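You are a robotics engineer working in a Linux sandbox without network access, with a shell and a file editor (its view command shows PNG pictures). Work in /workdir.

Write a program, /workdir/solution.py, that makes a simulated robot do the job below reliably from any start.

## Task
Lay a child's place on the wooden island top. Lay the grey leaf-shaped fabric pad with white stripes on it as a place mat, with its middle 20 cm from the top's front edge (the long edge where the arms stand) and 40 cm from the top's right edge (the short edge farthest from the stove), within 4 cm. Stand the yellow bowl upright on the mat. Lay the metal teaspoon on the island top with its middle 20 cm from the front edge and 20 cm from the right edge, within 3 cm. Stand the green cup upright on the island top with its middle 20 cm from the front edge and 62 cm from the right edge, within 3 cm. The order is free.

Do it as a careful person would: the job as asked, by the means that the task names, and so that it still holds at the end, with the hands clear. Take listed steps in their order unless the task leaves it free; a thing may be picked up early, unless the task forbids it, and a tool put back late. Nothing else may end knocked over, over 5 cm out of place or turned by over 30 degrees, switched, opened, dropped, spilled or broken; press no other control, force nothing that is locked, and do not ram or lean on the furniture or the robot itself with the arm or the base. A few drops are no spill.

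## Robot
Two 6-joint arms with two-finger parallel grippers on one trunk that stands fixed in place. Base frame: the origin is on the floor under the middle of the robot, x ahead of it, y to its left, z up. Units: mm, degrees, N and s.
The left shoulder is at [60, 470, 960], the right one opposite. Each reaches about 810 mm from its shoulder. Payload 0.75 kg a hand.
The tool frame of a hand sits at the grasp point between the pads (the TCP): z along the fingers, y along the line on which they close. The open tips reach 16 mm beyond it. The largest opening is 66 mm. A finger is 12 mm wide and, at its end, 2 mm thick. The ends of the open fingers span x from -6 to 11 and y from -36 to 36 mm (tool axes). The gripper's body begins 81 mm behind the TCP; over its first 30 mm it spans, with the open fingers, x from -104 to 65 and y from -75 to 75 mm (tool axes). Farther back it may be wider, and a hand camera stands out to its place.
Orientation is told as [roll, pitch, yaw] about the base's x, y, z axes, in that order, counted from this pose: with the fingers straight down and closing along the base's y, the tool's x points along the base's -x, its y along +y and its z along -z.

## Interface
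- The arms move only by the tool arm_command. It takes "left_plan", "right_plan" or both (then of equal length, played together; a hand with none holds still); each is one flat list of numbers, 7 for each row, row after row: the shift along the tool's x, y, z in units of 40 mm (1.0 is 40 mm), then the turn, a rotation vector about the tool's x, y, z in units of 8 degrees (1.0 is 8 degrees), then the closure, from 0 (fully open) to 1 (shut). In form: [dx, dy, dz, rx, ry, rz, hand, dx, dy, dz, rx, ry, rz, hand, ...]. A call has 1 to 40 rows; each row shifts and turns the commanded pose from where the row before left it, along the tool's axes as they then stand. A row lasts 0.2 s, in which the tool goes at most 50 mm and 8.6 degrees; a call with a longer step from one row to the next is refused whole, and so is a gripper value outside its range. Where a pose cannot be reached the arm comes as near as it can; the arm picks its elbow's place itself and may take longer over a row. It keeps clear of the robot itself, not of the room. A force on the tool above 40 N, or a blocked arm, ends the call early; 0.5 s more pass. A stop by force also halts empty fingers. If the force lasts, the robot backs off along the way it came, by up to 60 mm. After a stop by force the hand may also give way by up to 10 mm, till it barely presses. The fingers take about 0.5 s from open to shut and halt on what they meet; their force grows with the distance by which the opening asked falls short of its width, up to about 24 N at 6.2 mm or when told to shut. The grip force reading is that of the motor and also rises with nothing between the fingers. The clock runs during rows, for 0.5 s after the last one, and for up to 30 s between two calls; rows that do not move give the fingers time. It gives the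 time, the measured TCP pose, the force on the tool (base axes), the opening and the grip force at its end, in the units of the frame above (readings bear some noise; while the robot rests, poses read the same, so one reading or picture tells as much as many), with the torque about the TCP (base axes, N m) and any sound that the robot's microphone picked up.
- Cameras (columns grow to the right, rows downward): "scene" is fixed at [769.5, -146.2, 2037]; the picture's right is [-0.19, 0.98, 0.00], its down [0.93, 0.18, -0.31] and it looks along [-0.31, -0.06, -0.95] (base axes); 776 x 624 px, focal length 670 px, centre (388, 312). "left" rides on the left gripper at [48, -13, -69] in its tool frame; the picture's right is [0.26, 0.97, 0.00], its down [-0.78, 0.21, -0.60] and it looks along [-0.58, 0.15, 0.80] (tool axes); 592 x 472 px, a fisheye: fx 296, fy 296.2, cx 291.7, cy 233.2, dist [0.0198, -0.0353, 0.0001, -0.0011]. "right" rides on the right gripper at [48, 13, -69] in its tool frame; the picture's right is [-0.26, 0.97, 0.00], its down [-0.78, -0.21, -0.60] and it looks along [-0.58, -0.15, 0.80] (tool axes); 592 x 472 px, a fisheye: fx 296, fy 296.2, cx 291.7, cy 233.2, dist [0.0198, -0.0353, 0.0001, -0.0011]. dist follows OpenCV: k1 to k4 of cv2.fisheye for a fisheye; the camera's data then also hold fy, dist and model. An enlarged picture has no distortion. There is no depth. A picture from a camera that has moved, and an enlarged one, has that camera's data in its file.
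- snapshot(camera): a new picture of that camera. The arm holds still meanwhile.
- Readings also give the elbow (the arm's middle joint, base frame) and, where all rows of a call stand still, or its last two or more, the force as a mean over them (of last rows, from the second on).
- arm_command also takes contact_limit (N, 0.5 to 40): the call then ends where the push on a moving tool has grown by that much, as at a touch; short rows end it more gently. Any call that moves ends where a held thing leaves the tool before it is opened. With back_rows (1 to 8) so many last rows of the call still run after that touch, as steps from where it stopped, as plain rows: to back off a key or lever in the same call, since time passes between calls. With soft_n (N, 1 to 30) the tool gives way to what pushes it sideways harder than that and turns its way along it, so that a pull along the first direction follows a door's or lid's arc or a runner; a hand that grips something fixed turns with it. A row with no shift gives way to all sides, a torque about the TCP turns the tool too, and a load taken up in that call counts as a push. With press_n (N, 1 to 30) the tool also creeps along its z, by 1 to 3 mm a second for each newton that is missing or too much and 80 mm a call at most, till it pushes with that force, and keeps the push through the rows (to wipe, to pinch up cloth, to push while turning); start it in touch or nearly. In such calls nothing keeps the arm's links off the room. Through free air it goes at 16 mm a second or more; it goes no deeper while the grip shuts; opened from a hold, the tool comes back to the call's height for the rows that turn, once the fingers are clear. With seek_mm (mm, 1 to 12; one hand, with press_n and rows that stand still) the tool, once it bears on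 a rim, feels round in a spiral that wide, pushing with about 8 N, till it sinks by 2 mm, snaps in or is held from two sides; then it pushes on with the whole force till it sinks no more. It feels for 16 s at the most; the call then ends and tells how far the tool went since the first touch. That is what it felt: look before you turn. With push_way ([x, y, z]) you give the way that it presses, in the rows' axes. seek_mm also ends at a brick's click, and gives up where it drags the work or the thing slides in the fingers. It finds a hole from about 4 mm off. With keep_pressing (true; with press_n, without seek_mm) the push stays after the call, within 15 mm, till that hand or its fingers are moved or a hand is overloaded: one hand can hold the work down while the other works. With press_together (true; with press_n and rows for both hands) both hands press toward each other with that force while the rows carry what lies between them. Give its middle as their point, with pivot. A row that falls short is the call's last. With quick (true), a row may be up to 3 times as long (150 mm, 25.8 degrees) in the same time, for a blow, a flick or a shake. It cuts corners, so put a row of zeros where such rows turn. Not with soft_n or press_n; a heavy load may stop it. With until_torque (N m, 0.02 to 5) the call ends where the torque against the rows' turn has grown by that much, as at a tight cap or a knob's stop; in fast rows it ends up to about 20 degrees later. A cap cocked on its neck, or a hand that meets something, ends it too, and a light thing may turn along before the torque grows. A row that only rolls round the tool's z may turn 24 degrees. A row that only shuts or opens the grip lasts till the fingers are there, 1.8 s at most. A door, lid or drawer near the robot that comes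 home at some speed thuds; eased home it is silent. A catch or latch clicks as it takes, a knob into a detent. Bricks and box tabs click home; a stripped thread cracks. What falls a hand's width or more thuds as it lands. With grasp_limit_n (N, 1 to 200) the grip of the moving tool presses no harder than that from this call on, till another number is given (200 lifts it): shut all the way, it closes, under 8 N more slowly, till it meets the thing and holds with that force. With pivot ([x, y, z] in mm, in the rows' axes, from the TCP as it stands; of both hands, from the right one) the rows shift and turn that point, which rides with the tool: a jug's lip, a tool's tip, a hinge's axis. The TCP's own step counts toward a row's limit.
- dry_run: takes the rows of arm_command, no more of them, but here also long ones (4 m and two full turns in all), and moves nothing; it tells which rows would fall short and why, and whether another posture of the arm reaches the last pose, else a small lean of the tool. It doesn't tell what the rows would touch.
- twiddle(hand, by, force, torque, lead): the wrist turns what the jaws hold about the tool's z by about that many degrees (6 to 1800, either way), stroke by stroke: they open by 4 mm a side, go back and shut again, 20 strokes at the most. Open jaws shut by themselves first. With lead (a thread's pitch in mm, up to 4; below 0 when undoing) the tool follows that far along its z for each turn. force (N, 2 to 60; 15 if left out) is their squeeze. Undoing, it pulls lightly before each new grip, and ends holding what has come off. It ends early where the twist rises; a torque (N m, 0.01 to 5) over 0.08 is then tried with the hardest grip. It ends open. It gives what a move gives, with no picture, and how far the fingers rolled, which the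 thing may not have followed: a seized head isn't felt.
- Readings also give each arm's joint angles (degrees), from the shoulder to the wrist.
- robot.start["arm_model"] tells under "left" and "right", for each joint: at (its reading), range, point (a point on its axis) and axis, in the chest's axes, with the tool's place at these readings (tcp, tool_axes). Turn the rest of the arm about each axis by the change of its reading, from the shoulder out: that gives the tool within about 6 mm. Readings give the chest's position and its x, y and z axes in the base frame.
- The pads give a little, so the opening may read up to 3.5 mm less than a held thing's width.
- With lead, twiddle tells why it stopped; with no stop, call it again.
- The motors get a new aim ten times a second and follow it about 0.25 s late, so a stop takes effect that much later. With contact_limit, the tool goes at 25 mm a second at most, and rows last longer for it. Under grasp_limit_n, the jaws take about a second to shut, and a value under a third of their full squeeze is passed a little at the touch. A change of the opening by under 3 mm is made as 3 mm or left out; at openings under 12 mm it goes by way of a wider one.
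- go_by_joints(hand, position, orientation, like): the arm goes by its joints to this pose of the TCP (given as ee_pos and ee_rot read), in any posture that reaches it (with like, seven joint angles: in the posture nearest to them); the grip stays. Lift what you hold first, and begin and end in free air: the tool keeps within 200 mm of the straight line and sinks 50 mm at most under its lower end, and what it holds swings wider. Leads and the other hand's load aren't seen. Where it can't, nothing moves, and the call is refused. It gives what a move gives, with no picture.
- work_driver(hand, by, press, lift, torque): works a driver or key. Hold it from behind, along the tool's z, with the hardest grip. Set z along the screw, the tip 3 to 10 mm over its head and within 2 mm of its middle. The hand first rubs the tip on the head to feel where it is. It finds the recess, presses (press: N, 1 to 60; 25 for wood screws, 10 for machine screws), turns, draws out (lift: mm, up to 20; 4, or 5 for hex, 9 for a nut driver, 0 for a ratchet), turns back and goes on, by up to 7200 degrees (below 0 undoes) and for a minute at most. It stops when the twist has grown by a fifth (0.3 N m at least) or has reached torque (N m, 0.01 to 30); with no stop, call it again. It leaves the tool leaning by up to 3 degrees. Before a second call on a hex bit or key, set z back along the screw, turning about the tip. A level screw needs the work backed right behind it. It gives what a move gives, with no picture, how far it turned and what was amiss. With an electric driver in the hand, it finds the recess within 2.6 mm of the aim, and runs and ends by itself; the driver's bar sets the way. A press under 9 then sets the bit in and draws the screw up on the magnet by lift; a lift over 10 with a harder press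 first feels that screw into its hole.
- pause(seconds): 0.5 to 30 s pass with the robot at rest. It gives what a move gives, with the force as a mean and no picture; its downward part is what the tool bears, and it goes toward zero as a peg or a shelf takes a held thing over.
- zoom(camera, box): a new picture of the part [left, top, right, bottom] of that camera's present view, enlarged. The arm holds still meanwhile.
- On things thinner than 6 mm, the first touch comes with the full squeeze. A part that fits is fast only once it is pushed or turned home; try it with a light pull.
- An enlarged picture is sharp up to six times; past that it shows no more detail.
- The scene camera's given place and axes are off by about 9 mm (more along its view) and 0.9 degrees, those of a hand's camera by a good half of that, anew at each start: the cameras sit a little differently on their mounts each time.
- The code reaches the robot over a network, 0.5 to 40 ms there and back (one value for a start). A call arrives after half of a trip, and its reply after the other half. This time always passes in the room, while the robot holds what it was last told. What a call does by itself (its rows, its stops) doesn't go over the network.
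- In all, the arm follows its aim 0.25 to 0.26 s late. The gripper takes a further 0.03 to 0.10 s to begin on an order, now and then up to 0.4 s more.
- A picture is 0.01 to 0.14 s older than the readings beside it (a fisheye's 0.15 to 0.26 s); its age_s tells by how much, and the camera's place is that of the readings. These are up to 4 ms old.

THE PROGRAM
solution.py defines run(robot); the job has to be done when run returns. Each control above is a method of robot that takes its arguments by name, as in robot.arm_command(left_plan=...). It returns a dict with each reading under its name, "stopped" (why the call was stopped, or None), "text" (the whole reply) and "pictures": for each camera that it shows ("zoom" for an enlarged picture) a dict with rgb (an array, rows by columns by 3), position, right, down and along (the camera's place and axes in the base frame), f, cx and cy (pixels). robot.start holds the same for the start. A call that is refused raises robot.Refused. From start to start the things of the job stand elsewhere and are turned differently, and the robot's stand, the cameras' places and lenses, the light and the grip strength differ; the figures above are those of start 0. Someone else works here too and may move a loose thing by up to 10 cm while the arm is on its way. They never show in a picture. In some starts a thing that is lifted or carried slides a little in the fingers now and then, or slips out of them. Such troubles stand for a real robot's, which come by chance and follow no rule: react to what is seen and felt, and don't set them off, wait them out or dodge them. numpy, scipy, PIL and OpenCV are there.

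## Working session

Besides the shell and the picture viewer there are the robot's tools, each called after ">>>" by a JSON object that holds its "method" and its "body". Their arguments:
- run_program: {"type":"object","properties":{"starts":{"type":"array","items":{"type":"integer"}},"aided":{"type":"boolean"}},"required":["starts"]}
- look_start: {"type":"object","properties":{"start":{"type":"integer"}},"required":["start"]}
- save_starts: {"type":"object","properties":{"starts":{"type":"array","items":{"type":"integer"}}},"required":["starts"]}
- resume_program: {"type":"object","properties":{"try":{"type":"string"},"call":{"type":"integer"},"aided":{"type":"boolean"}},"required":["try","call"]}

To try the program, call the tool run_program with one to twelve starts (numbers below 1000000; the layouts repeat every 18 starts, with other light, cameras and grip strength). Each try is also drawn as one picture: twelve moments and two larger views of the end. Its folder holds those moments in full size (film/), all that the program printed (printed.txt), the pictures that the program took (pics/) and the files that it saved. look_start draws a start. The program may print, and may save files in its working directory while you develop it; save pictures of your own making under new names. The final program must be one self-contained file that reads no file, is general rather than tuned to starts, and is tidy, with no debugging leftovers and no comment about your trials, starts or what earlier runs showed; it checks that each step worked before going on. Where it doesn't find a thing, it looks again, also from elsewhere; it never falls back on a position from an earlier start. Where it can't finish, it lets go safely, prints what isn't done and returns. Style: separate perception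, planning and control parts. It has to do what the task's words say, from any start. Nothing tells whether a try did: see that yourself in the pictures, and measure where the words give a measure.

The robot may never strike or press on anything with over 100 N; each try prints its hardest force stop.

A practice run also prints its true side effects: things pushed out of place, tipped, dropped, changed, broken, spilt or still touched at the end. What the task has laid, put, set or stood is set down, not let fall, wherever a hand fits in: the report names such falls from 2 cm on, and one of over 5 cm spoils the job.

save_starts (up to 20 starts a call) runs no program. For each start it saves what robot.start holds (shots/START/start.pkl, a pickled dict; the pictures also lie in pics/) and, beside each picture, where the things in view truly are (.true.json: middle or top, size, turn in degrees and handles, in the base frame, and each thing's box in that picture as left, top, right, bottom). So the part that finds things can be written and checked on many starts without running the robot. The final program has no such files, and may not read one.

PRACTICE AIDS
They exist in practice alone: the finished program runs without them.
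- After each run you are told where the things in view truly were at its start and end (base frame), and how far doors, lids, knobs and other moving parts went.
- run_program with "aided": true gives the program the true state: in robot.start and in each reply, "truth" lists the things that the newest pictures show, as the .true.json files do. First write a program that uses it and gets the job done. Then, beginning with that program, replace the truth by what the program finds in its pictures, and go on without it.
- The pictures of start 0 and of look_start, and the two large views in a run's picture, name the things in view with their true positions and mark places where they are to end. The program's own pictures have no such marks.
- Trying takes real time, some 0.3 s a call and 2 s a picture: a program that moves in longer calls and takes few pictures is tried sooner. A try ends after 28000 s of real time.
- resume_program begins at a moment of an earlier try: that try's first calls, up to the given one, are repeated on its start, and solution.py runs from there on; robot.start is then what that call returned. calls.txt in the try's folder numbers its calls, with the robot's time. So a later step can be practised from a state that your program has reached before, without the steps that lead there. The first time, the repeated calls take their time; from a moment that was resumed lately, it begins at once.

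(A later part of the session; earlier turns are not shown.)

```bash
cd /workdir; python3 dev/summ.py -h runs/011_start* | sed -E 's/:exp[+-][0-9]+,see/:/g'
```

```text
== runs/011_start10
  @3 mat/r (-21,2|.57) (-18,-6|.43) (-19,-10|.35)
  @18 bowl/l (-21,5|.00) (-12,10|.00) (-8,13|.88) h39t12:-6l8 h52t12:-6l8 h45t12:-6l8 h44t12:-5l7 h41t12:-3l6 h37t12:+5l2 h35t12:+8l3
  @52 cup/l (-9,-16|.92) [cup MOVED [ 52 -21   0] @56 d157->123] (-5,-10|.54) !Starting over with the cup: the cup isn't where it was.
  @60 cup/l (-10,-15|.96) (-6,-10|.88) (-6,-8|.83) h15t2:+6l4 h24t2:+6l3 h17t2:+6l3 h16t2:+6l3 h16t2:+6l3 h16t2:+6l3 h17t2:+7l3
  @94 spoon/r (-7,10|.78) (-5,7|.73) (-5,6|.73)
  end: bowl on mat [-31  -3  29] tilts {'mat': '87', 'bowl': '7', 'spoon': '18', 'cup': '0'}
== runs/011_start11
  @3 mat/r (-18,10|.59) (-16,4|.47) (-18,2|.37)
  @18 bowl/r (-12,9|.79) [bowl MOVED [87  0  0] @22 d198->138] (-35,5|.88) !Starting over with the bowl: the bowl isn't where it was.
  @26 spoon/r (-1,16|.77) (-2,11|.74) (-2,10|.74)
  @56 bowl/l (-12,-6|.00) (-10,-1|.96) (-9,1|.88) h16t6:+0l2 h20t5:-0l2 h22t5:+0l1 h24t5:-0l1 h18t5:-0l1 h18t5:-1l1 h19t5:-0l2
  @90 bowl/r (-15,8|.98) (-11,5|.88) (-10,4|.83) h33t5:+4l2 h27t6:+3l3 h33t5:+2l2 h34t5:+4l3 h34t5:+6l3 h33t5:+3l2 h31t5:+6l2
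  @125 cup/l (-6,-10|.00) (-6,-7|.92) (-6,-7|.88) h22t6:+0l2 h20t6:+1l2 h18t5:+1l1 h18t5:+1l2 h19t5:+1l2 h22t4:+1l2 h18t4:+2l2
  end: bowl on mat [-17   2  31] tilts {'mat': '88', 'bowl': '7', 'spoon': '13', 'cup': '0'}
== runs/011_start12
  @3 mat/r (-8,-13|.58) (-14,-11|.39) (-19,-15|.25)
  @18 bowl/l (3,13|.88) (3,9|.00) (4,7|.88) h30t3:-2l5 h43t4:-2l6 h40t4:-2l6 h42t5:-4l6 h40t5:-3l4 h40t5:-4l5 h39t5:-4l5
  @52 cup/l (-4,10|.00) (-2,8|.96) (-1,7|.83) h16t2:+4l3 h24t1:+4l3 h21t1:+3l3 h17t2:+3l2 h17t2:+4l2 h16t2:+3l2 h16t2:+3l2
  @86 spoon/r (11,-4|.78) [spoon MOVED [ 40 -63   0] @90 d183->101] (10,7|.45) !Starting over with the spoon: the spoon isn't where it was.
  @94 spoon/r (9,-8|.72) (4,-3|.73) (3,-6|.60)
  end: bowl on mat [-10   2  32] tilts {'mat': '89', 'bowl': '6', 'spoon': '13', 'cup': '0'}
== runs/011_start13
  @3 mat/r (-18,3|.60) (-17,-2|.40) (-16,-3|.30)
  @18 spoon/r (-1,9|.80) (-2,8|.76) (-2,8|.71) <37 _follow2<transport:stopped in row 6 (right hand): the held thing left the tool; the commanded pose is now the measured one> !Starting over with the spoon: the right arm stopped (stopped in row 6 (right hand): the held thing left the tool; the commanded pose is now the measured one).
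  @43 spoon/r (-0,7|.81) (-0,6|.79) (0,5|.70)
  @73 bowl/l (-14,-2|.00) (-10,2|.92) (-9,4|.88) h16t6:+1l3 h23t6:+1l2 h23t6:+1l2 h18t6:+0l2 h18t6:+0l2 h18t6:+0l2 h19t6:-0l2
  @107 bowl/r (-4,5|.96) (-2,3|.79) (-1,3|.71) h28t1:+4l3 h28t1:+3l2 h27t1:+3l2 h30t2:+2l3 h31t2:+2l3 h44t1:+2l3 h44t1:+3l3
  @141 cup/l (-14,-8|.00) (-10,-4|.00) (-9,-1|.88) h20t5:-1l1 h32t5:-2l1 h20t5:-2l0 h18t5:-1l0 h18t5:-1l1 h18t5:-1l1 h17t5:-1l1
  end: bowl on mat [-16   6  31] tilts {'mat': '89', 'bowl': '7', 'spoon': '13', 'cup': '0'}
== runs/011_start14
  @3 mat/r (-22,-26|.48) (-23,-30|.28) mat-hand:None
  @18 cup/l (10,6|.00) !Starting over with the cup: the cup isn't where it was.
  @22 cup/l (11,7|.00) (8,3|.92) (6,1|.83) h21t4:+1l2 h22t4:+0l2 h15t4:+1l2 h10t4:+0l1 h13t4:+0l1 h16t4:+0l1 h17t4:+1l2
  @56 spoon/r (12,-14|.75) (6,-9|.75) (5,-9|.75)
  @86 spoon/r (5,-13|.77) (2,-4|.77) (1,-2|.74)
  @117 bowl/l (17,-4|.96) (7,-7|.88) (6,-8|.83) h9t4:+8l2 h16t3:+7l2 h20t3:+7l3 h15t3:+7l2 h13t3:+7l2 h13t3:+7l2 h14t3:+6l2
  @151 bowl/r (8,-11|.00) (2,-4|.96) (1,-1|.88) h30t3:-8l6 h29t3:-8l5 h40t3:-9l5 h44t3:-9l5 h43t3:-9l5 h44t4:-9l5 h46t4:-10l5
  end: bowl on mat [-7  0 31] tilts {'mat': '92', 'bowl': '6', 'spoon': '13', 'cup': '0'}
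== runs/011_start4
  @3 mat/r (-25,2|.56) (-23,-10|.40) (-21,-11|.29)
  @18 bowl/l (9,-6|.99) (2,-6|.92) (2,-6|.83) h28t3:+6l3 h39t2:+6l2 h35t2:+6l2 h32t1:+7l2 h34t1:+7l1 h33t1:+10l1 h34t1:+8l1
  @52 cup/l (8,1|.00) (5,-0|.92) (5,-1|.83) h14t3:+3l1 h22t2:+3l2 h17t3:+3l2 h16t3:+3l2 h15t3:+3l2 h14t3:+3l2 h16t3:+3l2
  @86 spoon/r (-12,6|.77) (-7,3|.73) (-6,2|.74)
  end: bowl on mat [-13  -7  31] tilts {'mat': '92', 'bowl': '6', 'spoon': '13', 'cup': '0'}
== runs/011_start7
  @3 mat/r (-17,-21|.51) (-22,-19|.26) mat-hand:None
  @18 bowl/r (6,-9|.00) (0,-3|.83) (2,-3|.70) (F32@25) (F33@29) h31t5:-7l5 (F38@31) h10t4:-9l4 h33t4:-8l3 (F34@35) h46t4:-8l3 (F31@37) h45t5:-8l3 h45t5:-7l2 h43t5:exp-5,None
  @53 cup/l (12,-1|.00) (9,-2|.92) (8,-2|.83) h14t2:+5l1 h23t3:+5l2 h16t3:+6l2 h15t3:+5l2 h15t3:+4l2 h15t3:+5l2 h14t4:+5l3
  @87 spoon/r (7,-10|.81) (4,-6|.75) (4,-6|.69)
  end: bowl on mat [-5 -1 31] tilts {'mat': '92', 'bowl': '6', 'spoon': '5', 'cup': '0'}
== runs/011_start9
  @3 mat/r (-0,-10|.66) (-7,-9|.39) (-12,-10|.26)
  @18 bowl/l (11,12|.83) (4,3|.96) (2,1|.88) h25t2:+2l6 h34t3:+0l7 h47t4:-1l7 h41t5:-2l6 h39t5:-3l6 h40t6:-4l6 h43t7:-6l5
  @52 cup/l (5,12|.00) (4,12|.92) (4,12|.83) h13t2:+5l4 h20t3:+5l3 h21t3:+6l3 h15t4:+6l3 h14t4:+6l3 h11t6:+7l3 h13t7:+6l4
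  @86 spoon/r (17,2|.74) (7,-0|.75) (4,0|.70)
  end: bowl on mat [-11   3  32] tilts {'mat': '89', 'bowl': '6', 'spoon': '13', 'cup': '0'}
```

```bash
cd /workdir/dev && ls && wc -l p_*.py dbg.py && cat build.sh && cat p_head.py p_view.py p_island.py
```

```text
build.sh
clutter.pkl
dbg.py
edit.py
hv.py
isl.pkl
p_ctrl.py
p_flat.py
p_hand.py
p_head.py
p_island.py
p_plan.py
p_round.py
p_survey.py
p_view.py
perc.py
sheet.py
summ.py
t_flat.py
t_force.py
t_island.py
t_plan.py
t_plan2.py
t_prof.py
t_round.py
t_survey.py
t_tips.py
t_v.py
view.py
xlib.py
  348 p_ctrl.py
  108 p_flat.py
   51 p_hand.py
  128 p_head.py
   90 p_island.py
  344 p_plan.py
  105 p_round.py
   88 p_survey.py
   86 p_view.py
   50 dbg.py
 1398 total
#!/bin/bash
cd /workdir/dev
cat p_head.py p_view.py p_island.py p_hand.py p_round.py p_flat.py p_survey.py p_plan.py p_ctrl.py > ../solution.py
[ "$1" = final ] || cat dbg.py >> ../solution.py
python3 -m py_compile ../solution.py
"""Lays a child's place on the island top: mat, bowl, teaspoon and cup.

The program works in rounds. With both arms parked, the scene camera finds the island's edges
and the things on it; the planner picks the next move that is within reach and clear of
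everything else; one arm carries it out, guided by its own camera and by touch. A move that goes
wrong is given up safely and planned afresh from the next picture.

Units are mm and degrees, in the robot's base frame unless a name or comment says otherwise.
"""
import copy
import itertools
from collections import Counter
from dataclasses import dataclass, replace

import cv2
import numpy as np
from scipy import ndimage
from scipy.optimize import least_squares
from scipy.spatial.transform import Rotation

# Goals as (distance from the front edge, distance from the right edge). The bowl's is the mat's middle.
GOALS = {"mat": (200.0, 400.0), "spoon": (200.0, 200.0), "cup": (200.0, 620.0)}
TOLERANCES = {"mat": 40.0, "bowl": 50.0, "cup": 30.0, "spoon": 30.0}

TOP_Z, TOP_DEPTH, TOP_LENGTH = 905.0, 520.0, 1150.0
MAT_RADIUS, MAT_BULGE, MAT_HEIGHT, MAT_LOOP_REACH = 108.0, 7.0, 18.0, 142.0
SPOON_LENGTH, SPOON_HEIGHT = 140.0, 11.0
CLUTTER_HEIGHT = 150.0

FULL_OPENING, TIP_LENGTH = 66.0, 16.0
FINGER_OUTLINE = np.array([(7.3, 29.6, -15.0), (8.5, 0.3, 16.0), (-0.9, 0.0, 16.0), (-8.4, 0.0, -30.0)])
TOOL_DOWN = np.diag([-1.0, 1.0, -1.0])
X_AXIS, Y_AXIS, UP = np.eye(3)


# ======================================================================== Geometry

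def turn(axis, degrees):
    return Rotation.from_rotvec(degrees * axis, degrees=True).as_matrix()


def leaning(lean):
    """The rotation by two small angles about x and y."""
    return Rotation.from_rotvec([lean[0], lean[1], 0.0], degrees=True).as_matrix()


def heading(degrees):
    return np.stack([np.cos(np.radians(degrees)), np.sin(np.radians(degrees))], -1)


def bearing(vector):
    return float(np.degrees(np.arctan2(vector[1], vector[0])))


def wrap(degrees):
    return (degrees + 180.0) % 360.0 - 180.0


def length(vectors):
    return np.linalg.norm(vectors, axis=-1)


def at_height(xy, z):
    xy = np.asarray(xy, float)
    return np.concatenate([xy, np.broadcast_to(np.asarray(z, float), xy.shape[:-1])[..., None]], -1)


@dataclass(frozen=True)
class Frame:
    """A level frame: its origin and its turn."""
    origin: np.ndarray
    yaw: float = 0.0

    def to_base(self, xy):
        return self.origin + np.asarray(xy, float) @ heading(self.yaw + np.array([0.0, 90.0]))

    def from_base(self, xy):
        return (np.asarray(xy, float) - self.origin) @ heading(self.yaw + np.array([0.0, 90.0])).T


@dataclass(frozen=True)
class Pose:
    """A tool's place; the columns of axes are its x, y and z."""
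    position: np.ndarray
    axes: np.ndarray

    def shifted(self, shift):
        return Pose(self.position + shift, self.axes)

    def backed_off(self, distance):
        return self.shifted(-distance * self.axes[:, 2])

    def swung(self, centre, degrees):
        """The pose turned about an upright line through centre."""
        rotation = turn(UP, degrees)
        return Pose(centre + rotation @ (self.position - centre), rotation @ self.axes)

    def rotation_to(self, other):
        """The rotation vector, in this pose's axes, that turns it into the other."""
        return Rotation.from_matrix(self.axes.T @ other.axes).as_rotvec(degrees=True)

    def toward(self, other, share):
        rotation = Rotation.from_rotvec(share * self.rotation_to(other), degrees=True).as_matrix()
        return Pose(self.position + share * (other.position - self.position), self.axes @ rotation)


# ======================================================================== Perception

def disc(radius):
    return cv2.getStructuringElement(cv2.MORPH_ELLIPSE, (2 * radius + 1,) * 2)


def grown(mask, radius):
    return cv2.dilate(mask.astype(np.uint8), disc(radius)).astype(bool)


@dataclass(frozen=True)
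class Sighting:
    """Where a thing was seen: the middle of its underside, its turn and lean, and how well it fitted (0 to 1)."""
    foot: np.ndarray
    yaw: float = 0.0
    lean: tuple = (0.0, 0.0)
    support: float = 0.0

    @property
    def xy(self):
        return self.foot[:2]


class View:
    """A picture with its camera's geometry (pinhole or fisheye)."""

    def __init__(self, picture):
        self.rgb = np.asarray(picture["rgb"], np.float32)
        self.origin = np.array(picture["position"], float)
        u, _, vt = np.linalg.svd(np.array([picture[k] for k in ("right", "down", "along")], float))
        self.axes = u @ vt
        self.focal = np.array([picture["f"], picture.get("fy", picture["f"])], float)
        self.centre = np.array([picture["cx"], picture["cy"]], float)
        self.dist = np.array(picture["dist"], float) if picture.get("model") == "fisheye" else None
        self.hidden = ~self.shows(self.pixels())

    def pixels(self):
        height, width = self.rgb.shape[:2]
        return np.stack(np.meshgrid(np.arange(width), np.arange(height)), -1).astype(float)

    def corrected(self, rotation, shift):
        """The same picture from a camera that is turned and shifted in the base frame."""
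        other = copy.copy(self)
        other.axes = self.axes @ rotation.T
        other.origin = self.origin + shift
        return other

    def hiding(self, mask):
        """The same picture with more pixels that are not to be trusted."""
        other = copy.copy(self)
        other.hidden = self.hidden | mask
        return other

    def _bend(self, angle):
        return angle * np.polyval([*self.dist[::-1], 1.0], angle * angle)

    def project(self, points):
        q = (np.asarray(points, float) - self.origin) @ self.axes.T
        if self.dist is None:
            return q[..., :2] / np.maximum(q[..., 2:], 1e-3) * self.focal + self.centre
        off_axis = np.maximum(np.hypot(q[..., 0], q[..., 1]), 1e-9)
        angle = np.minimum(np.arctan2(off_axis, q[..., 2]), 1.4)
        return q[..., :2] * (self._bend(angle) / off_axis)[..., None] * self.focal + self.centre

    def rays(self, pixels):
        q = (np.asarray(pixels, float) - self.centre) / self.focal
        off_axis = np.maximum(np.hypot(q[..., 0], q[..., 1]), 1e-9)
        if self.dist is None:
            angle = np.arctan(off_axis)
        else:
            angles = np.linspace(0.0, 1.4, 200)
            angle = np.interp(off_axis, self._bend(angles), angles)
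        return at_height(q * (np.sin(angle) / off_axis)[..., None], np.cos(angle)) @ self.axes

    def on_plane(self, pixels, z):
        rays = self.rays(pixels)
        return (self.origin + rays * ((z - self.origin[2]) / np.minimum(rays[..., 2:], -1e-3)))[..., :2]

    def shows(self, pixels):
        height, width = self.rgb.shape[:2]
        inside = np.all((pixels > 2) & (pixels < (width - 3, height - 3)), -1)
        if self.dist is not None:
            inside &= length((pixels - self.centre) / self.focal) < 1.0
        return inside

    def sample(self, pixels, image=None):
        """Values of the picture (or of an image of its size) at a 2-D array of pixels."""
        pixels = np.clip(pixels, -1e4, 1e4).astype(np.float32)
        return cv2.remap(self.rgb if image is None else image, pixels, None, cv2.INTER_LINEAR,
                         borderMode=cv2.BORDER_REPLICATE)


class PlanView:
    """A picture redrawn as seen from straight above, on a level plane at height z."""

    def __init__(self, view, frame, x_range, y_range, z, cell):
        self.frame, self.corner, self.cell = frame, (x_range[0], y_range[0]), cell
        grid = np.stack(np.meshgrid(np.arange(*x_range, cell), np.arange(*y_range, cell), indexing="ij"), -1)
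        self.xy = frame.to_base(grid)
        pixels = view.project(at_height(self.xy, z))
        self.valid = view.shows(pixels) & (view.sample(pixels, view.hidden.astype(np.float32)) == 0)
        self.rgb = view.sample(pixels)

    def sample(self, image, xy):
        """Values of an image of the plan's size at points of the base frame."""
        cells = (self.frame.from_base(xy) - self.corner) / self.cell
        return ndimage.map_coordinates(image.astype(np.float32), np.moveaxis(cells, -1, 0), order=1)


def contrast(rgb, axis):
    """How much the colour changes along an axis, relative to its brightness."""
    smooth = np.log(ndimage.gaussian_filter1d(rgb, 1.0, axis=1 - axis) + 25.0)
    return length(np.gradient(smooth, axis=axis))


def rough_island(view):
    """The top's front right corner and turn, to a few millimetres."""
    best = (-1.0, 0.0, 0.0)
    for yaw in np.arange(-12.0, 12.1, 1.0):
        plan = PlanView(view, Frame(np.zeros(2), yaw), (120, 1020), (-350, 350), TOP_Z, 3.0)
        lines = (np.minimum(contrast(plan.rgb, 0), 0.15) * plan.valid).sum(1) / (plan.valid.sum(1) + 30)
        gap = int(TOP_DEPTH / plan.cell)
        pairs = lines[:-gap] * ndimage.maximum_filter1d(lines, 11)[gap:]
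        best = max(best, (pairs.max(), yaw, 120 + plan.cell * pairs.argmax()))
    _, yaw, front = best
    frame = Frame(np.zeros(2), yaw)
    plan = PlanView(view, frame, (front + 25, front + TOP_DEPTH - 25), (-900, 600), TOP_Z, 2.0)
    across = ndimage.maximum_filter1d(contrast(plan.rgb, 1), 5, axis=1)
    seen = plan.valid.sum(0)
    broken = (((across > 0.035) & plan.valid).sum(0) > 0.85 * seen) | (seen < 25)
    runs, count = ndimage.label(~broken)
    if not count:
        return None
    longest = np.flatnonzero(runs == np.bincount(runs[runs > 0]).argmax())
    return Frame(frame.to_base([front, -900 + plan.cell * (longest[0] - 3)]), yaw)


def edge_pixels(view, frame, start, end, reach):
    """Pixels of the first clear colour step met when crossing a line on the top from left to right."""
    line = np.linspace(start, end, 350)
    outward = heading(bearing(line[-1] - line[0]) - 90.0)
    offsets = np.arange(-reach, reach + 0.1, 1.0)
    pixels = view.project(at_height(frame.to_base(line[:, None] + offsets[:, None] * outward), TOP_Z))
    strength = contrast(ndimage.uniform_filter1d(view.sample(pixels), 5, axis=0), 1)[::5]
    pixels = pixels[::5]
    beyond = np.arange(len(offsets)) - (strength > 0.11).argmax(1)[:, None]
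    found = pixels[np.arange(len(pixels)), (strength * (beyond >= 0) * (beyond < 6)).argmax(1)]
    return found[view.shows(pixels).all(1) & (strength.max(1) > 0.11)]


@dataclass(frozen=True)
class Island:
    """The top's frame (x from the front edge, y from the right edge) and the scene camera's correction."""
    frame: Frame
    rotation: np.ndarray
    shift: np.ndarray

    def correct(self, scene_view):
        return scene_view.corrected(self.rotation, self.shift)

    def nudged(self, xy):
        """The island and the scene camera moved together, to agree with what a hand has seen."""
        return Island(Frame(self.frame.origin + xy, self.frame.yaw), self.rotation, self.shift + at_height(xy, 0.0))

    def inside(self, xy):
        """How far points lie inside the top's edges."""
        local = self.frame.from_base(xy)
        return np.minimum(local, (TOP_DEPTH, TOP_LENGTH) - local).min(-1)


def find_island(view):
    """Fits the top's three edges; their known shape also corrects the camera's tilt and height."""
    frame = rough_island(view)
    if frame is None:
        return None

    def unpack(p):
        return Island(Frame(p[:2], p[2]), leaning(p[3:5]), p[5] * UP)

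    def misses(p, edges):
        island = unpack(p)
        fixed = island.correct(view)
        return [island.frame.from_base(fixed.on_plane(pixels, TOP_Z))[:, axis] - value
                for pixels, (axis, value) in zip(edges, ((0, 0.0), (0, TOP_DEPTH), (1, 0.0)))]

    def residuals(p, edges):
        return np.concatenate([0.4 * np.concatenate(misses(p, edges)), p[3:] / (0.7, 0.7, 15.0)])

    lines = (((0, 900), (0, 30)), ((TOP_DEPTH, 30), (TOP_DEPTH, 900)), ((30, 0), (TOP_DEPTH - 30, 0)))
    p = np.array([*frame.origin, frame.yaw, 0.0, 0.0, 0.0])
    for reach, scale in ((28.0, 2.0), (16.0, 1.0), (8.0, 0.5)):
        island = unpack(p)
        fixed = island.correct(view)
        edges = [edge_pixels(fixed, island.frame, start, end, reach) for start, end in lines]
        p = least_squares(residuals, p, args=(edges,), loss="cauchy", f_scale=scale, x_scale=(10, 10, 1, 1, 1, 10)).x
    front, _, right = (np.sum(np.abs(miss) < 2.5) for miss in misses(p, edges))
    return unpack(p) if front >= 20 and right >= 20 else None
```

```bash
cd /workdir/dev && cat p_ctrl.py
```

```text
# ======================================================================== Control

PRESS_FORCE, PRESSED_GIVE = 3.0, 10.0


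class Setback(Exception):
    """A move can't go on as planned."""


class Arm:
    """One arm. Its joints are soft, so it keeps the commanded pose (aim) apart from the measured one (pose)."""

    def __init__(self, robot, side):
        self.robot, self.side = robot, side
        self.kinematics = Kinematics(robot.start, side)
        self.closure = 0.0
        self.camera_shift = None
        self.parked = None
        self._read(robot.start)
        self.aim = self.pose
        self._calibrate(View(robot.start["pictures"][side]))

    def _read(self, reply):
        rotation = Rotation.from_euler("xyz", reply[f"{self.side}_ee_rot"], degrees=True).as_matrix()
        self.pose = Pose(np.array(reply[f"{self.side}_ee_pos"], float), rotation @ TOOL_DOWN)
        self.opening = reply[f"{self.side}_gripper_width"]

    def _calibrate(self, view):
        if self.camera_shift is None and self.opening > FULL_OPENING - 2.0:
            self.camera_shift = find_camera_shift(view, self.pose, self.opening)

    def _send(self, rows, press=False):
        """Runs rows, if asked with a light, steady push straight down."""
        options = {f"{self.side}_plan": [float(value) for row in rows for value in (*row, self.closure)]}
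        if press:
            options.update(press_n=PRESS_FORCE, push_way=[float(value) for value in -self.aim.axes[2]])
        try:
            reply = self.robot.arm_command(**options)
        except self.robot.Refused as refusal:
            raise Setback(f"the {self.side} arm refused a move ({refusal})") from refusal
        self._read(reply)
        if reply["stopped"]:
            self.aim = self.pose
            raise Setback(f"the {self.side} arm stopped ({reply['stopped']})")

    @property
    def height(self):
        return self.pose.position[2]

    @property
    def holds(self):
        return self.closure == 1.0 and self.opening > 0.6

    def follow(self, waypoints, step, rest=2, press=False):
        """Commands the aim through waypoints at up to step mm a row, gently at both ends."""
        poses = [self.aim, *waypoints]
        efforts = [max(length(b.position - a.position) / step, length(a.rotation_to(b)) / min(0.4 * step, 7.0), 1e-6)
                   for a, b in zip(poses, poses[1:])]
        marks = np.concatenate([[0.0], np.cumsum(efforts)])
        count = int(np.ceil(marks[-1])) + 2 * (marks[-1] > 1.5)
        pace = np.minimum(np.minimum(np.arange(count), np.arange(count)[::-1]) + 1.0, 3.0)
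        rows, here = [], self.aim
        for index in np.interp(marks[-1] * np.cumsum(pace) / pace.sum(), marks, np.arange(len(poses))):
            k = min(int(index), len(poses) - 2)
            there = poses[k].toward(poses[k + 1], index - k)
            rows.append([*(here.axes.T @ (there.position - here.position) / 40.0), *(here.rotation_to(there) / 8.0)])
            here = there
        rows += [[0.0] * 6] * rest
        for first in range(0, len(rows), 40):
            self._send(rows[first:first + 40], press)
        self.aim = poses[-1]
        if press:
            self.aim = Pose(at_height(self.aim.position[:2], self.height - PRESSED_GIVE), self.aim.axes)

    def nudge(self, shift, step=8.0):
        self.follow([self.aim.shifted(shift)], step)

    def steer(self, position, step=8.0):
        """Moves by what the measured TCP lacks, which makes up for the joints' give."""
        self.nudge(position - self.pose.position, step)

    def touch_down(self, lowest):
        """Creeps down till something bears the hand, unless it gets lower than it should. Tells if something does."""
        self.follow([self.aim], 1.0, rest=6, press=True)
        while self.height > lowest:
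            before = self.height
            self.follow([self.aim], 1.0, rest=4, press=True)
            if before - self.height < 1.0:
                return True
        return False

    def grip(self, opening):
        self.closure = 1.0 - opening / FULL_OPENING
        self._send([[0.0] * 6])
        self._send([[0.0] * 6])

    def look(self):
        """A picture from the hand's camera, placed by the fingers it shows and with those hidden."""
        view = View(self.robot.snapshot(camera=self.side)["pictures"][self.side])
        self._calibrate(view)
        if self.camera_shift is not None:
            view = view.corrected(np.eye(3), self.pose.axes @ self.camera_shift)
        return view.hiding(finger_mask(view, self.pose, self.opening))

    def travel(self, pose):
        """Goes to a pose at travelling height, round the shoulder."""
        self.follow(self.kinematics.swing(self.aim, pose), 32.0)

    def rise(self):
        """Draws the fingers back along their length and goes up to travelling height."""
        if self.aim.position[2] < TRAVEL_Z - 20.0:
            low = self.aim.backed_off(LOW_LOOK)
            self.follow([low], 12.0, rest=0)
            self.follow([self.kinematics.overhead(low.backed_off(HIGH_LOOK - LOW_LOOK))], 25.0, rest=0)

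    def park(self):
        """Leaves the island. Pressing and stops blur the aim; the first parked pose serves to get it back."""
        for _ in range(3):
            try:
                self.rise()
                self.closure = 0.0
                self.travel(self.kinematics.park())
            except Setback as setback:
                print(f"Trying again to park: {setback}.")
                continue
            self.parked = self.parked or self.pose
            self.aim = Pose(self.aim.position + self.pose.position - self.parked.position,
                            self.pose.axes @ self.parked.axes.T @ self.aim.axes)
            return
        raise Setback(f"the {self.side} arm can't be parked")


class Job:
    """Surveys the island, carries out the planner's moves and checks what they did."""

    MOST_ROUNDS, MOST_TRIES = 24, 8

    def __init__(self, robot):
        self.robot = robot
        self.arms = {side: Arm(robot, side) for side in ("left", "right")}
        self.layout = None
        self.doubt = None
        self.tries, self.placings, self.in_place = Counter(), Counter(), set()

    # ---- looking

    def survey(self):
        """Brings the layout up to date; what one picture doesn't show is sought in another, then by the hands."""
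        for _ in range(3):
            view = View(self.robot.snapshot(camera="scene")["pictures"]["scene"])
            island = self.layout.island if self.layout else find_island(view)
            if island:
                self.layout = survey(view, island)
                if len(self.layout.things) == len(TOLERANCES):
                    break
        if self.layout:
            for name in TOLERANCES:
                if name not in self.layout.things:
                    self.search(name)
            self.settle_doubt()

    def settle_doubt(self):
        """If a hand saw a thing elsewhere and yet it hasn't moved, the scene camera's places are off by that much."""
        if self.doubt:
            (name, planned, drift), self.doubt = self.doubt, None
            if name in self.layout.things and length(self.layout.things[name].xy - planned.xy) < 6.0 and length(drift) < 60.0:
                self.layout = self.layout.nudged(drift)

    def search(self, name):
        """Looks for a thing from above the top with the hands' cameras."""
        island, things = self.layout.island, self.layout.things
        for side, along in (("left", 720.0), ("left", 520.0), ("right", 340.0), ("right", 140.0)):
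            arm, found = self.arms[side], None
            spot = island.frame.to_base((120.0, along))
            for _ in range(2):
                arm.travel(arm.kinematics.overhead(Pose(at_height(spot, TRAVEL_Z), TOOL_DOWN)))
                found = find_thing(arm.look(), name, island, things, spot)
                if not found:
                    break
                spot = found.xy - (50.0, 0.0)
            arm.park()
            if found:
                ground = TOP_Z if name == "mat" else ground_height(found.xy, things)
                things[name] = Sighting(at_height(found.xy, ground), found.yaw, support=found.support)
                return

    def sight(self, arm, name, slack):
        """The thing as the hand's camera sees it, or None; it has to be within slack of where it is thought to be."""
        layout, planned = self.layout, self.layout.things[name]
        seen = find_thing(arm.look(), name, layout.island, layout.others(name), planned.xy)
        slack += 12.0 * (name == "mat")
        if seen and (length(seen.xy - planned.xy) > slack or abs(wrap(seen.yaw - planned.yaw)) > 12.0):
            self.doubt = name, planned, seen.xy - planned.xy
            raise Setback(f"the {name} isn't where it was")
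        return seen

    def align(self, arm, move):
        """Shifts the move, and the layout with it, onto the thing as the hand sees it from close by."""
        seen = self.sight(arm, move.name, 22.0) or self.sight(arm, move.name, 22.0)
        if not seen:
            raise Setback(f"the {arm.side} hand doesn't see the {move.name}")
        hold = move.grasp.position - self.layout.things[move.name].foot
        drift = seen.foot + leaning(seen.lean) @ hold - move.grasp.position
        drift[2] = np.clip(drift[2], -5.0, 5.0)
        self.layout = self.layout.nudged(drift[:2])
        return move.shifted(drift)

    def droop(self, arm, name, foot_in_hand):
        """Makes sure that the thing is in the fingers; tells how far its lowest point has slid down in them."""
        if not arm.holds:
            raise Setback(f"the {name} has slipped out")
        if name not in VESSELS:
            return 0.0
        view, foot = arm.look(), arm.pose.position + arm.pose.axes @ foot_in_hand
        near = length(view.on_plane(view.pixels(), TOP_Z) - foot[:2]) < 300.0
        seen = find_vessel(view, VESSELS[name], near, foot[2], 12.0, 8.0)
        _log("HELD", name, foot, _s(seen), arm.opening)
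        if not seen:
            return 0.0
        lowest = seen.foot[2] - VESSELS[name].profile[0][1] * np.radians(length(seen.lean))
        return float(np.clip(foot[2] - lowest, 0.0, 20.0))

    # ---- moving

    def approach(self, arm, move):
        """Comes down over the thing in stages, looking at each; returns the move as corrected."""
        arm.travel(arm.kinematics.overhead(move.grasp.backed_off(HIGH_LOOK)))
        self.sight(arm, move.name, 32.0)
        arm.follow([move.grasp.backed_off(LOW_LOOK)], 20.0)
        move = self.align(arm, move)
        arm.closure = 1.0 - move.opening / FULL_OPENING
        arm.steer(move.grasp.backed_off(LAST_LOOK).position)
        self.sight(arm, move.name, 14.0)
        return move

    def slide_mat(self, arm, move):
        arm.steer(move.grasp.position + 8.0 * UP)
        if not arm.touch_down(move.grasp.position[2] - 12.0):
            raise Setback("the fingers don't meet the mat")
        give = arm.aim.position - move.grasp.position
        arm.follow([pose.shifted(give) for pose in move.path], 9.0, press=True)
        arm.nudge(30.0 * UP)

    def take(self, arm, move):
        """Straddles the rim or the spoon's neck and shuts the fingers."""
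        near = move.grasp.backed_off(14.0).position
        arm.steer(near)
        if length(near - arm.pose.position) > 12.0:
            raise Setback(f"the {arm.side} hand doesn't get to the {move.name}")
        if move.name == "spoon":
            arm.steer(move.grasp.position + 6.0 * UP)
            if not arm.touch_down(move.grasp.position[2] - 12.0):
                raise Setback("the fingers don't meet the top")
            arm.nudge(4.0 * UP)
        else:
            arm.steer(move.grasp.position)
        arm.grip(0.0)
        if not arm.holds:
            raise Setback(f"the fingers missed the {move.name}")

    def transport(self, arm, move):
        """Lifts the thing and brings it just over its goal in short legs, keeping watch on its height."""
        taken = arm.pose.position - move.grasp.position
        foot_in_hand = arm.pose.axes.T @ (self.layout.things[move.name].foot - arm.pose.position)
        path = [pose.shifted(taken) for pose in move.path]
        level, give = path[0].position[2], 8.0
        arm.nudge((level + give - arm.aim.position[2]) * UP, 6.0)
        droop = self.droop(arm, move.name, foot_in_hand)
        for first, end in itertools.pairwise((1, 2, 3, 5, 7, 10, len(path))):
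            arm.follow([pose.shifted((give + droop) * UP) for pose in path[first:end]], 10.0, rest=1)
            give = np.clip(give + 0.8 * (level + droop - arm.height), -15.0, 45.0)
            droop = self.droop(arm, move.name, foot_in_hand)
        above = move.release.position + taken + (6.0 + droop) * UP
        arm.steer(at_height(above[:2], min(above[2], arm.height - 3.0)), 6.0)

    def let_go(self, arm, move):
        """Sets down whatever is held, where it is, and opens the fingers."""
        try:
            if arm.holds:
                arm.touch_down(min(move.grasp.position[2], move.release.position[2]) - MAT_HEIGHT - 12.0)
                arm.nudge(3.0 * UP)
        finally:
            arm.grip(move.opening)

    def carry(self, arm, move):
        try:
            self.take(arm, move)
            self.transport(arm, move)
        finally:
            self.let_go(arm, move)

    def execute(self, move):
        arm = self.arms[move.side]
        self.tries[move.name] += 1
        try:
            move = self.approach(arm, move)
            if move.name == "mat":
                self.slide_mat(arm, move)
            else:
                self.carry(arm, move)
            self.placings[move.name] += 1
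        except Setback as setback:
            print(f"Starting over with the {move.name}: {setback}.")
        arm.park()

    # ---- the job as a whole

    def pending(self):
        """The things still to be moved. One that was in place, or has been put right twice, may lie a little farther off."""
        def near_enough(name):
            share = 0.65 if name in self.in_place or self.placings[name] >= 2 else 0.5
            return distance_to_goal(self.layout, name) < share * TOLERANCES[name]

        self.in_place = set(filter(near_enough, TOLERANCES))
        return [name for name in TOLERANCES if name not in self.in_place]

    def run(self):
        for arm in self.arms.values():
            arm.park()
        self.survey()
        kinematics = [arm.kinematics for arm in self.arms.values()]
        for _ in range(self.MOST_ROUNDS if self.layout else 0):
            move = next_move(kinematics, self.layout, [name for name in self.pending() if self.tries[name] < self.MOST_TRIES])
            if not move:
                break
            self.execute(move)
            self.survey()

    def report(self):
        if not self.layout:
            print("Not done: the island's edges weren't found, so nothing was moved.")
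            return
        for name, tolerance in TOLERANCES.items():
            distance = distance_to_goal(self.layout, name)
            if np.isinf(distance):
                print(f"Not done: the {name} wasn't seen in its place.")
            else:
                print(f"{'Done' if distance < tolerance else 'Not done'}: the {name} is {distance:.0f} mm from its goal.")


def run(robot):
    job = Job(robot)
    try:
        job.run()
    except Setback as setback:
        print(f"Giving up: {setback}.")
    job.report()
```

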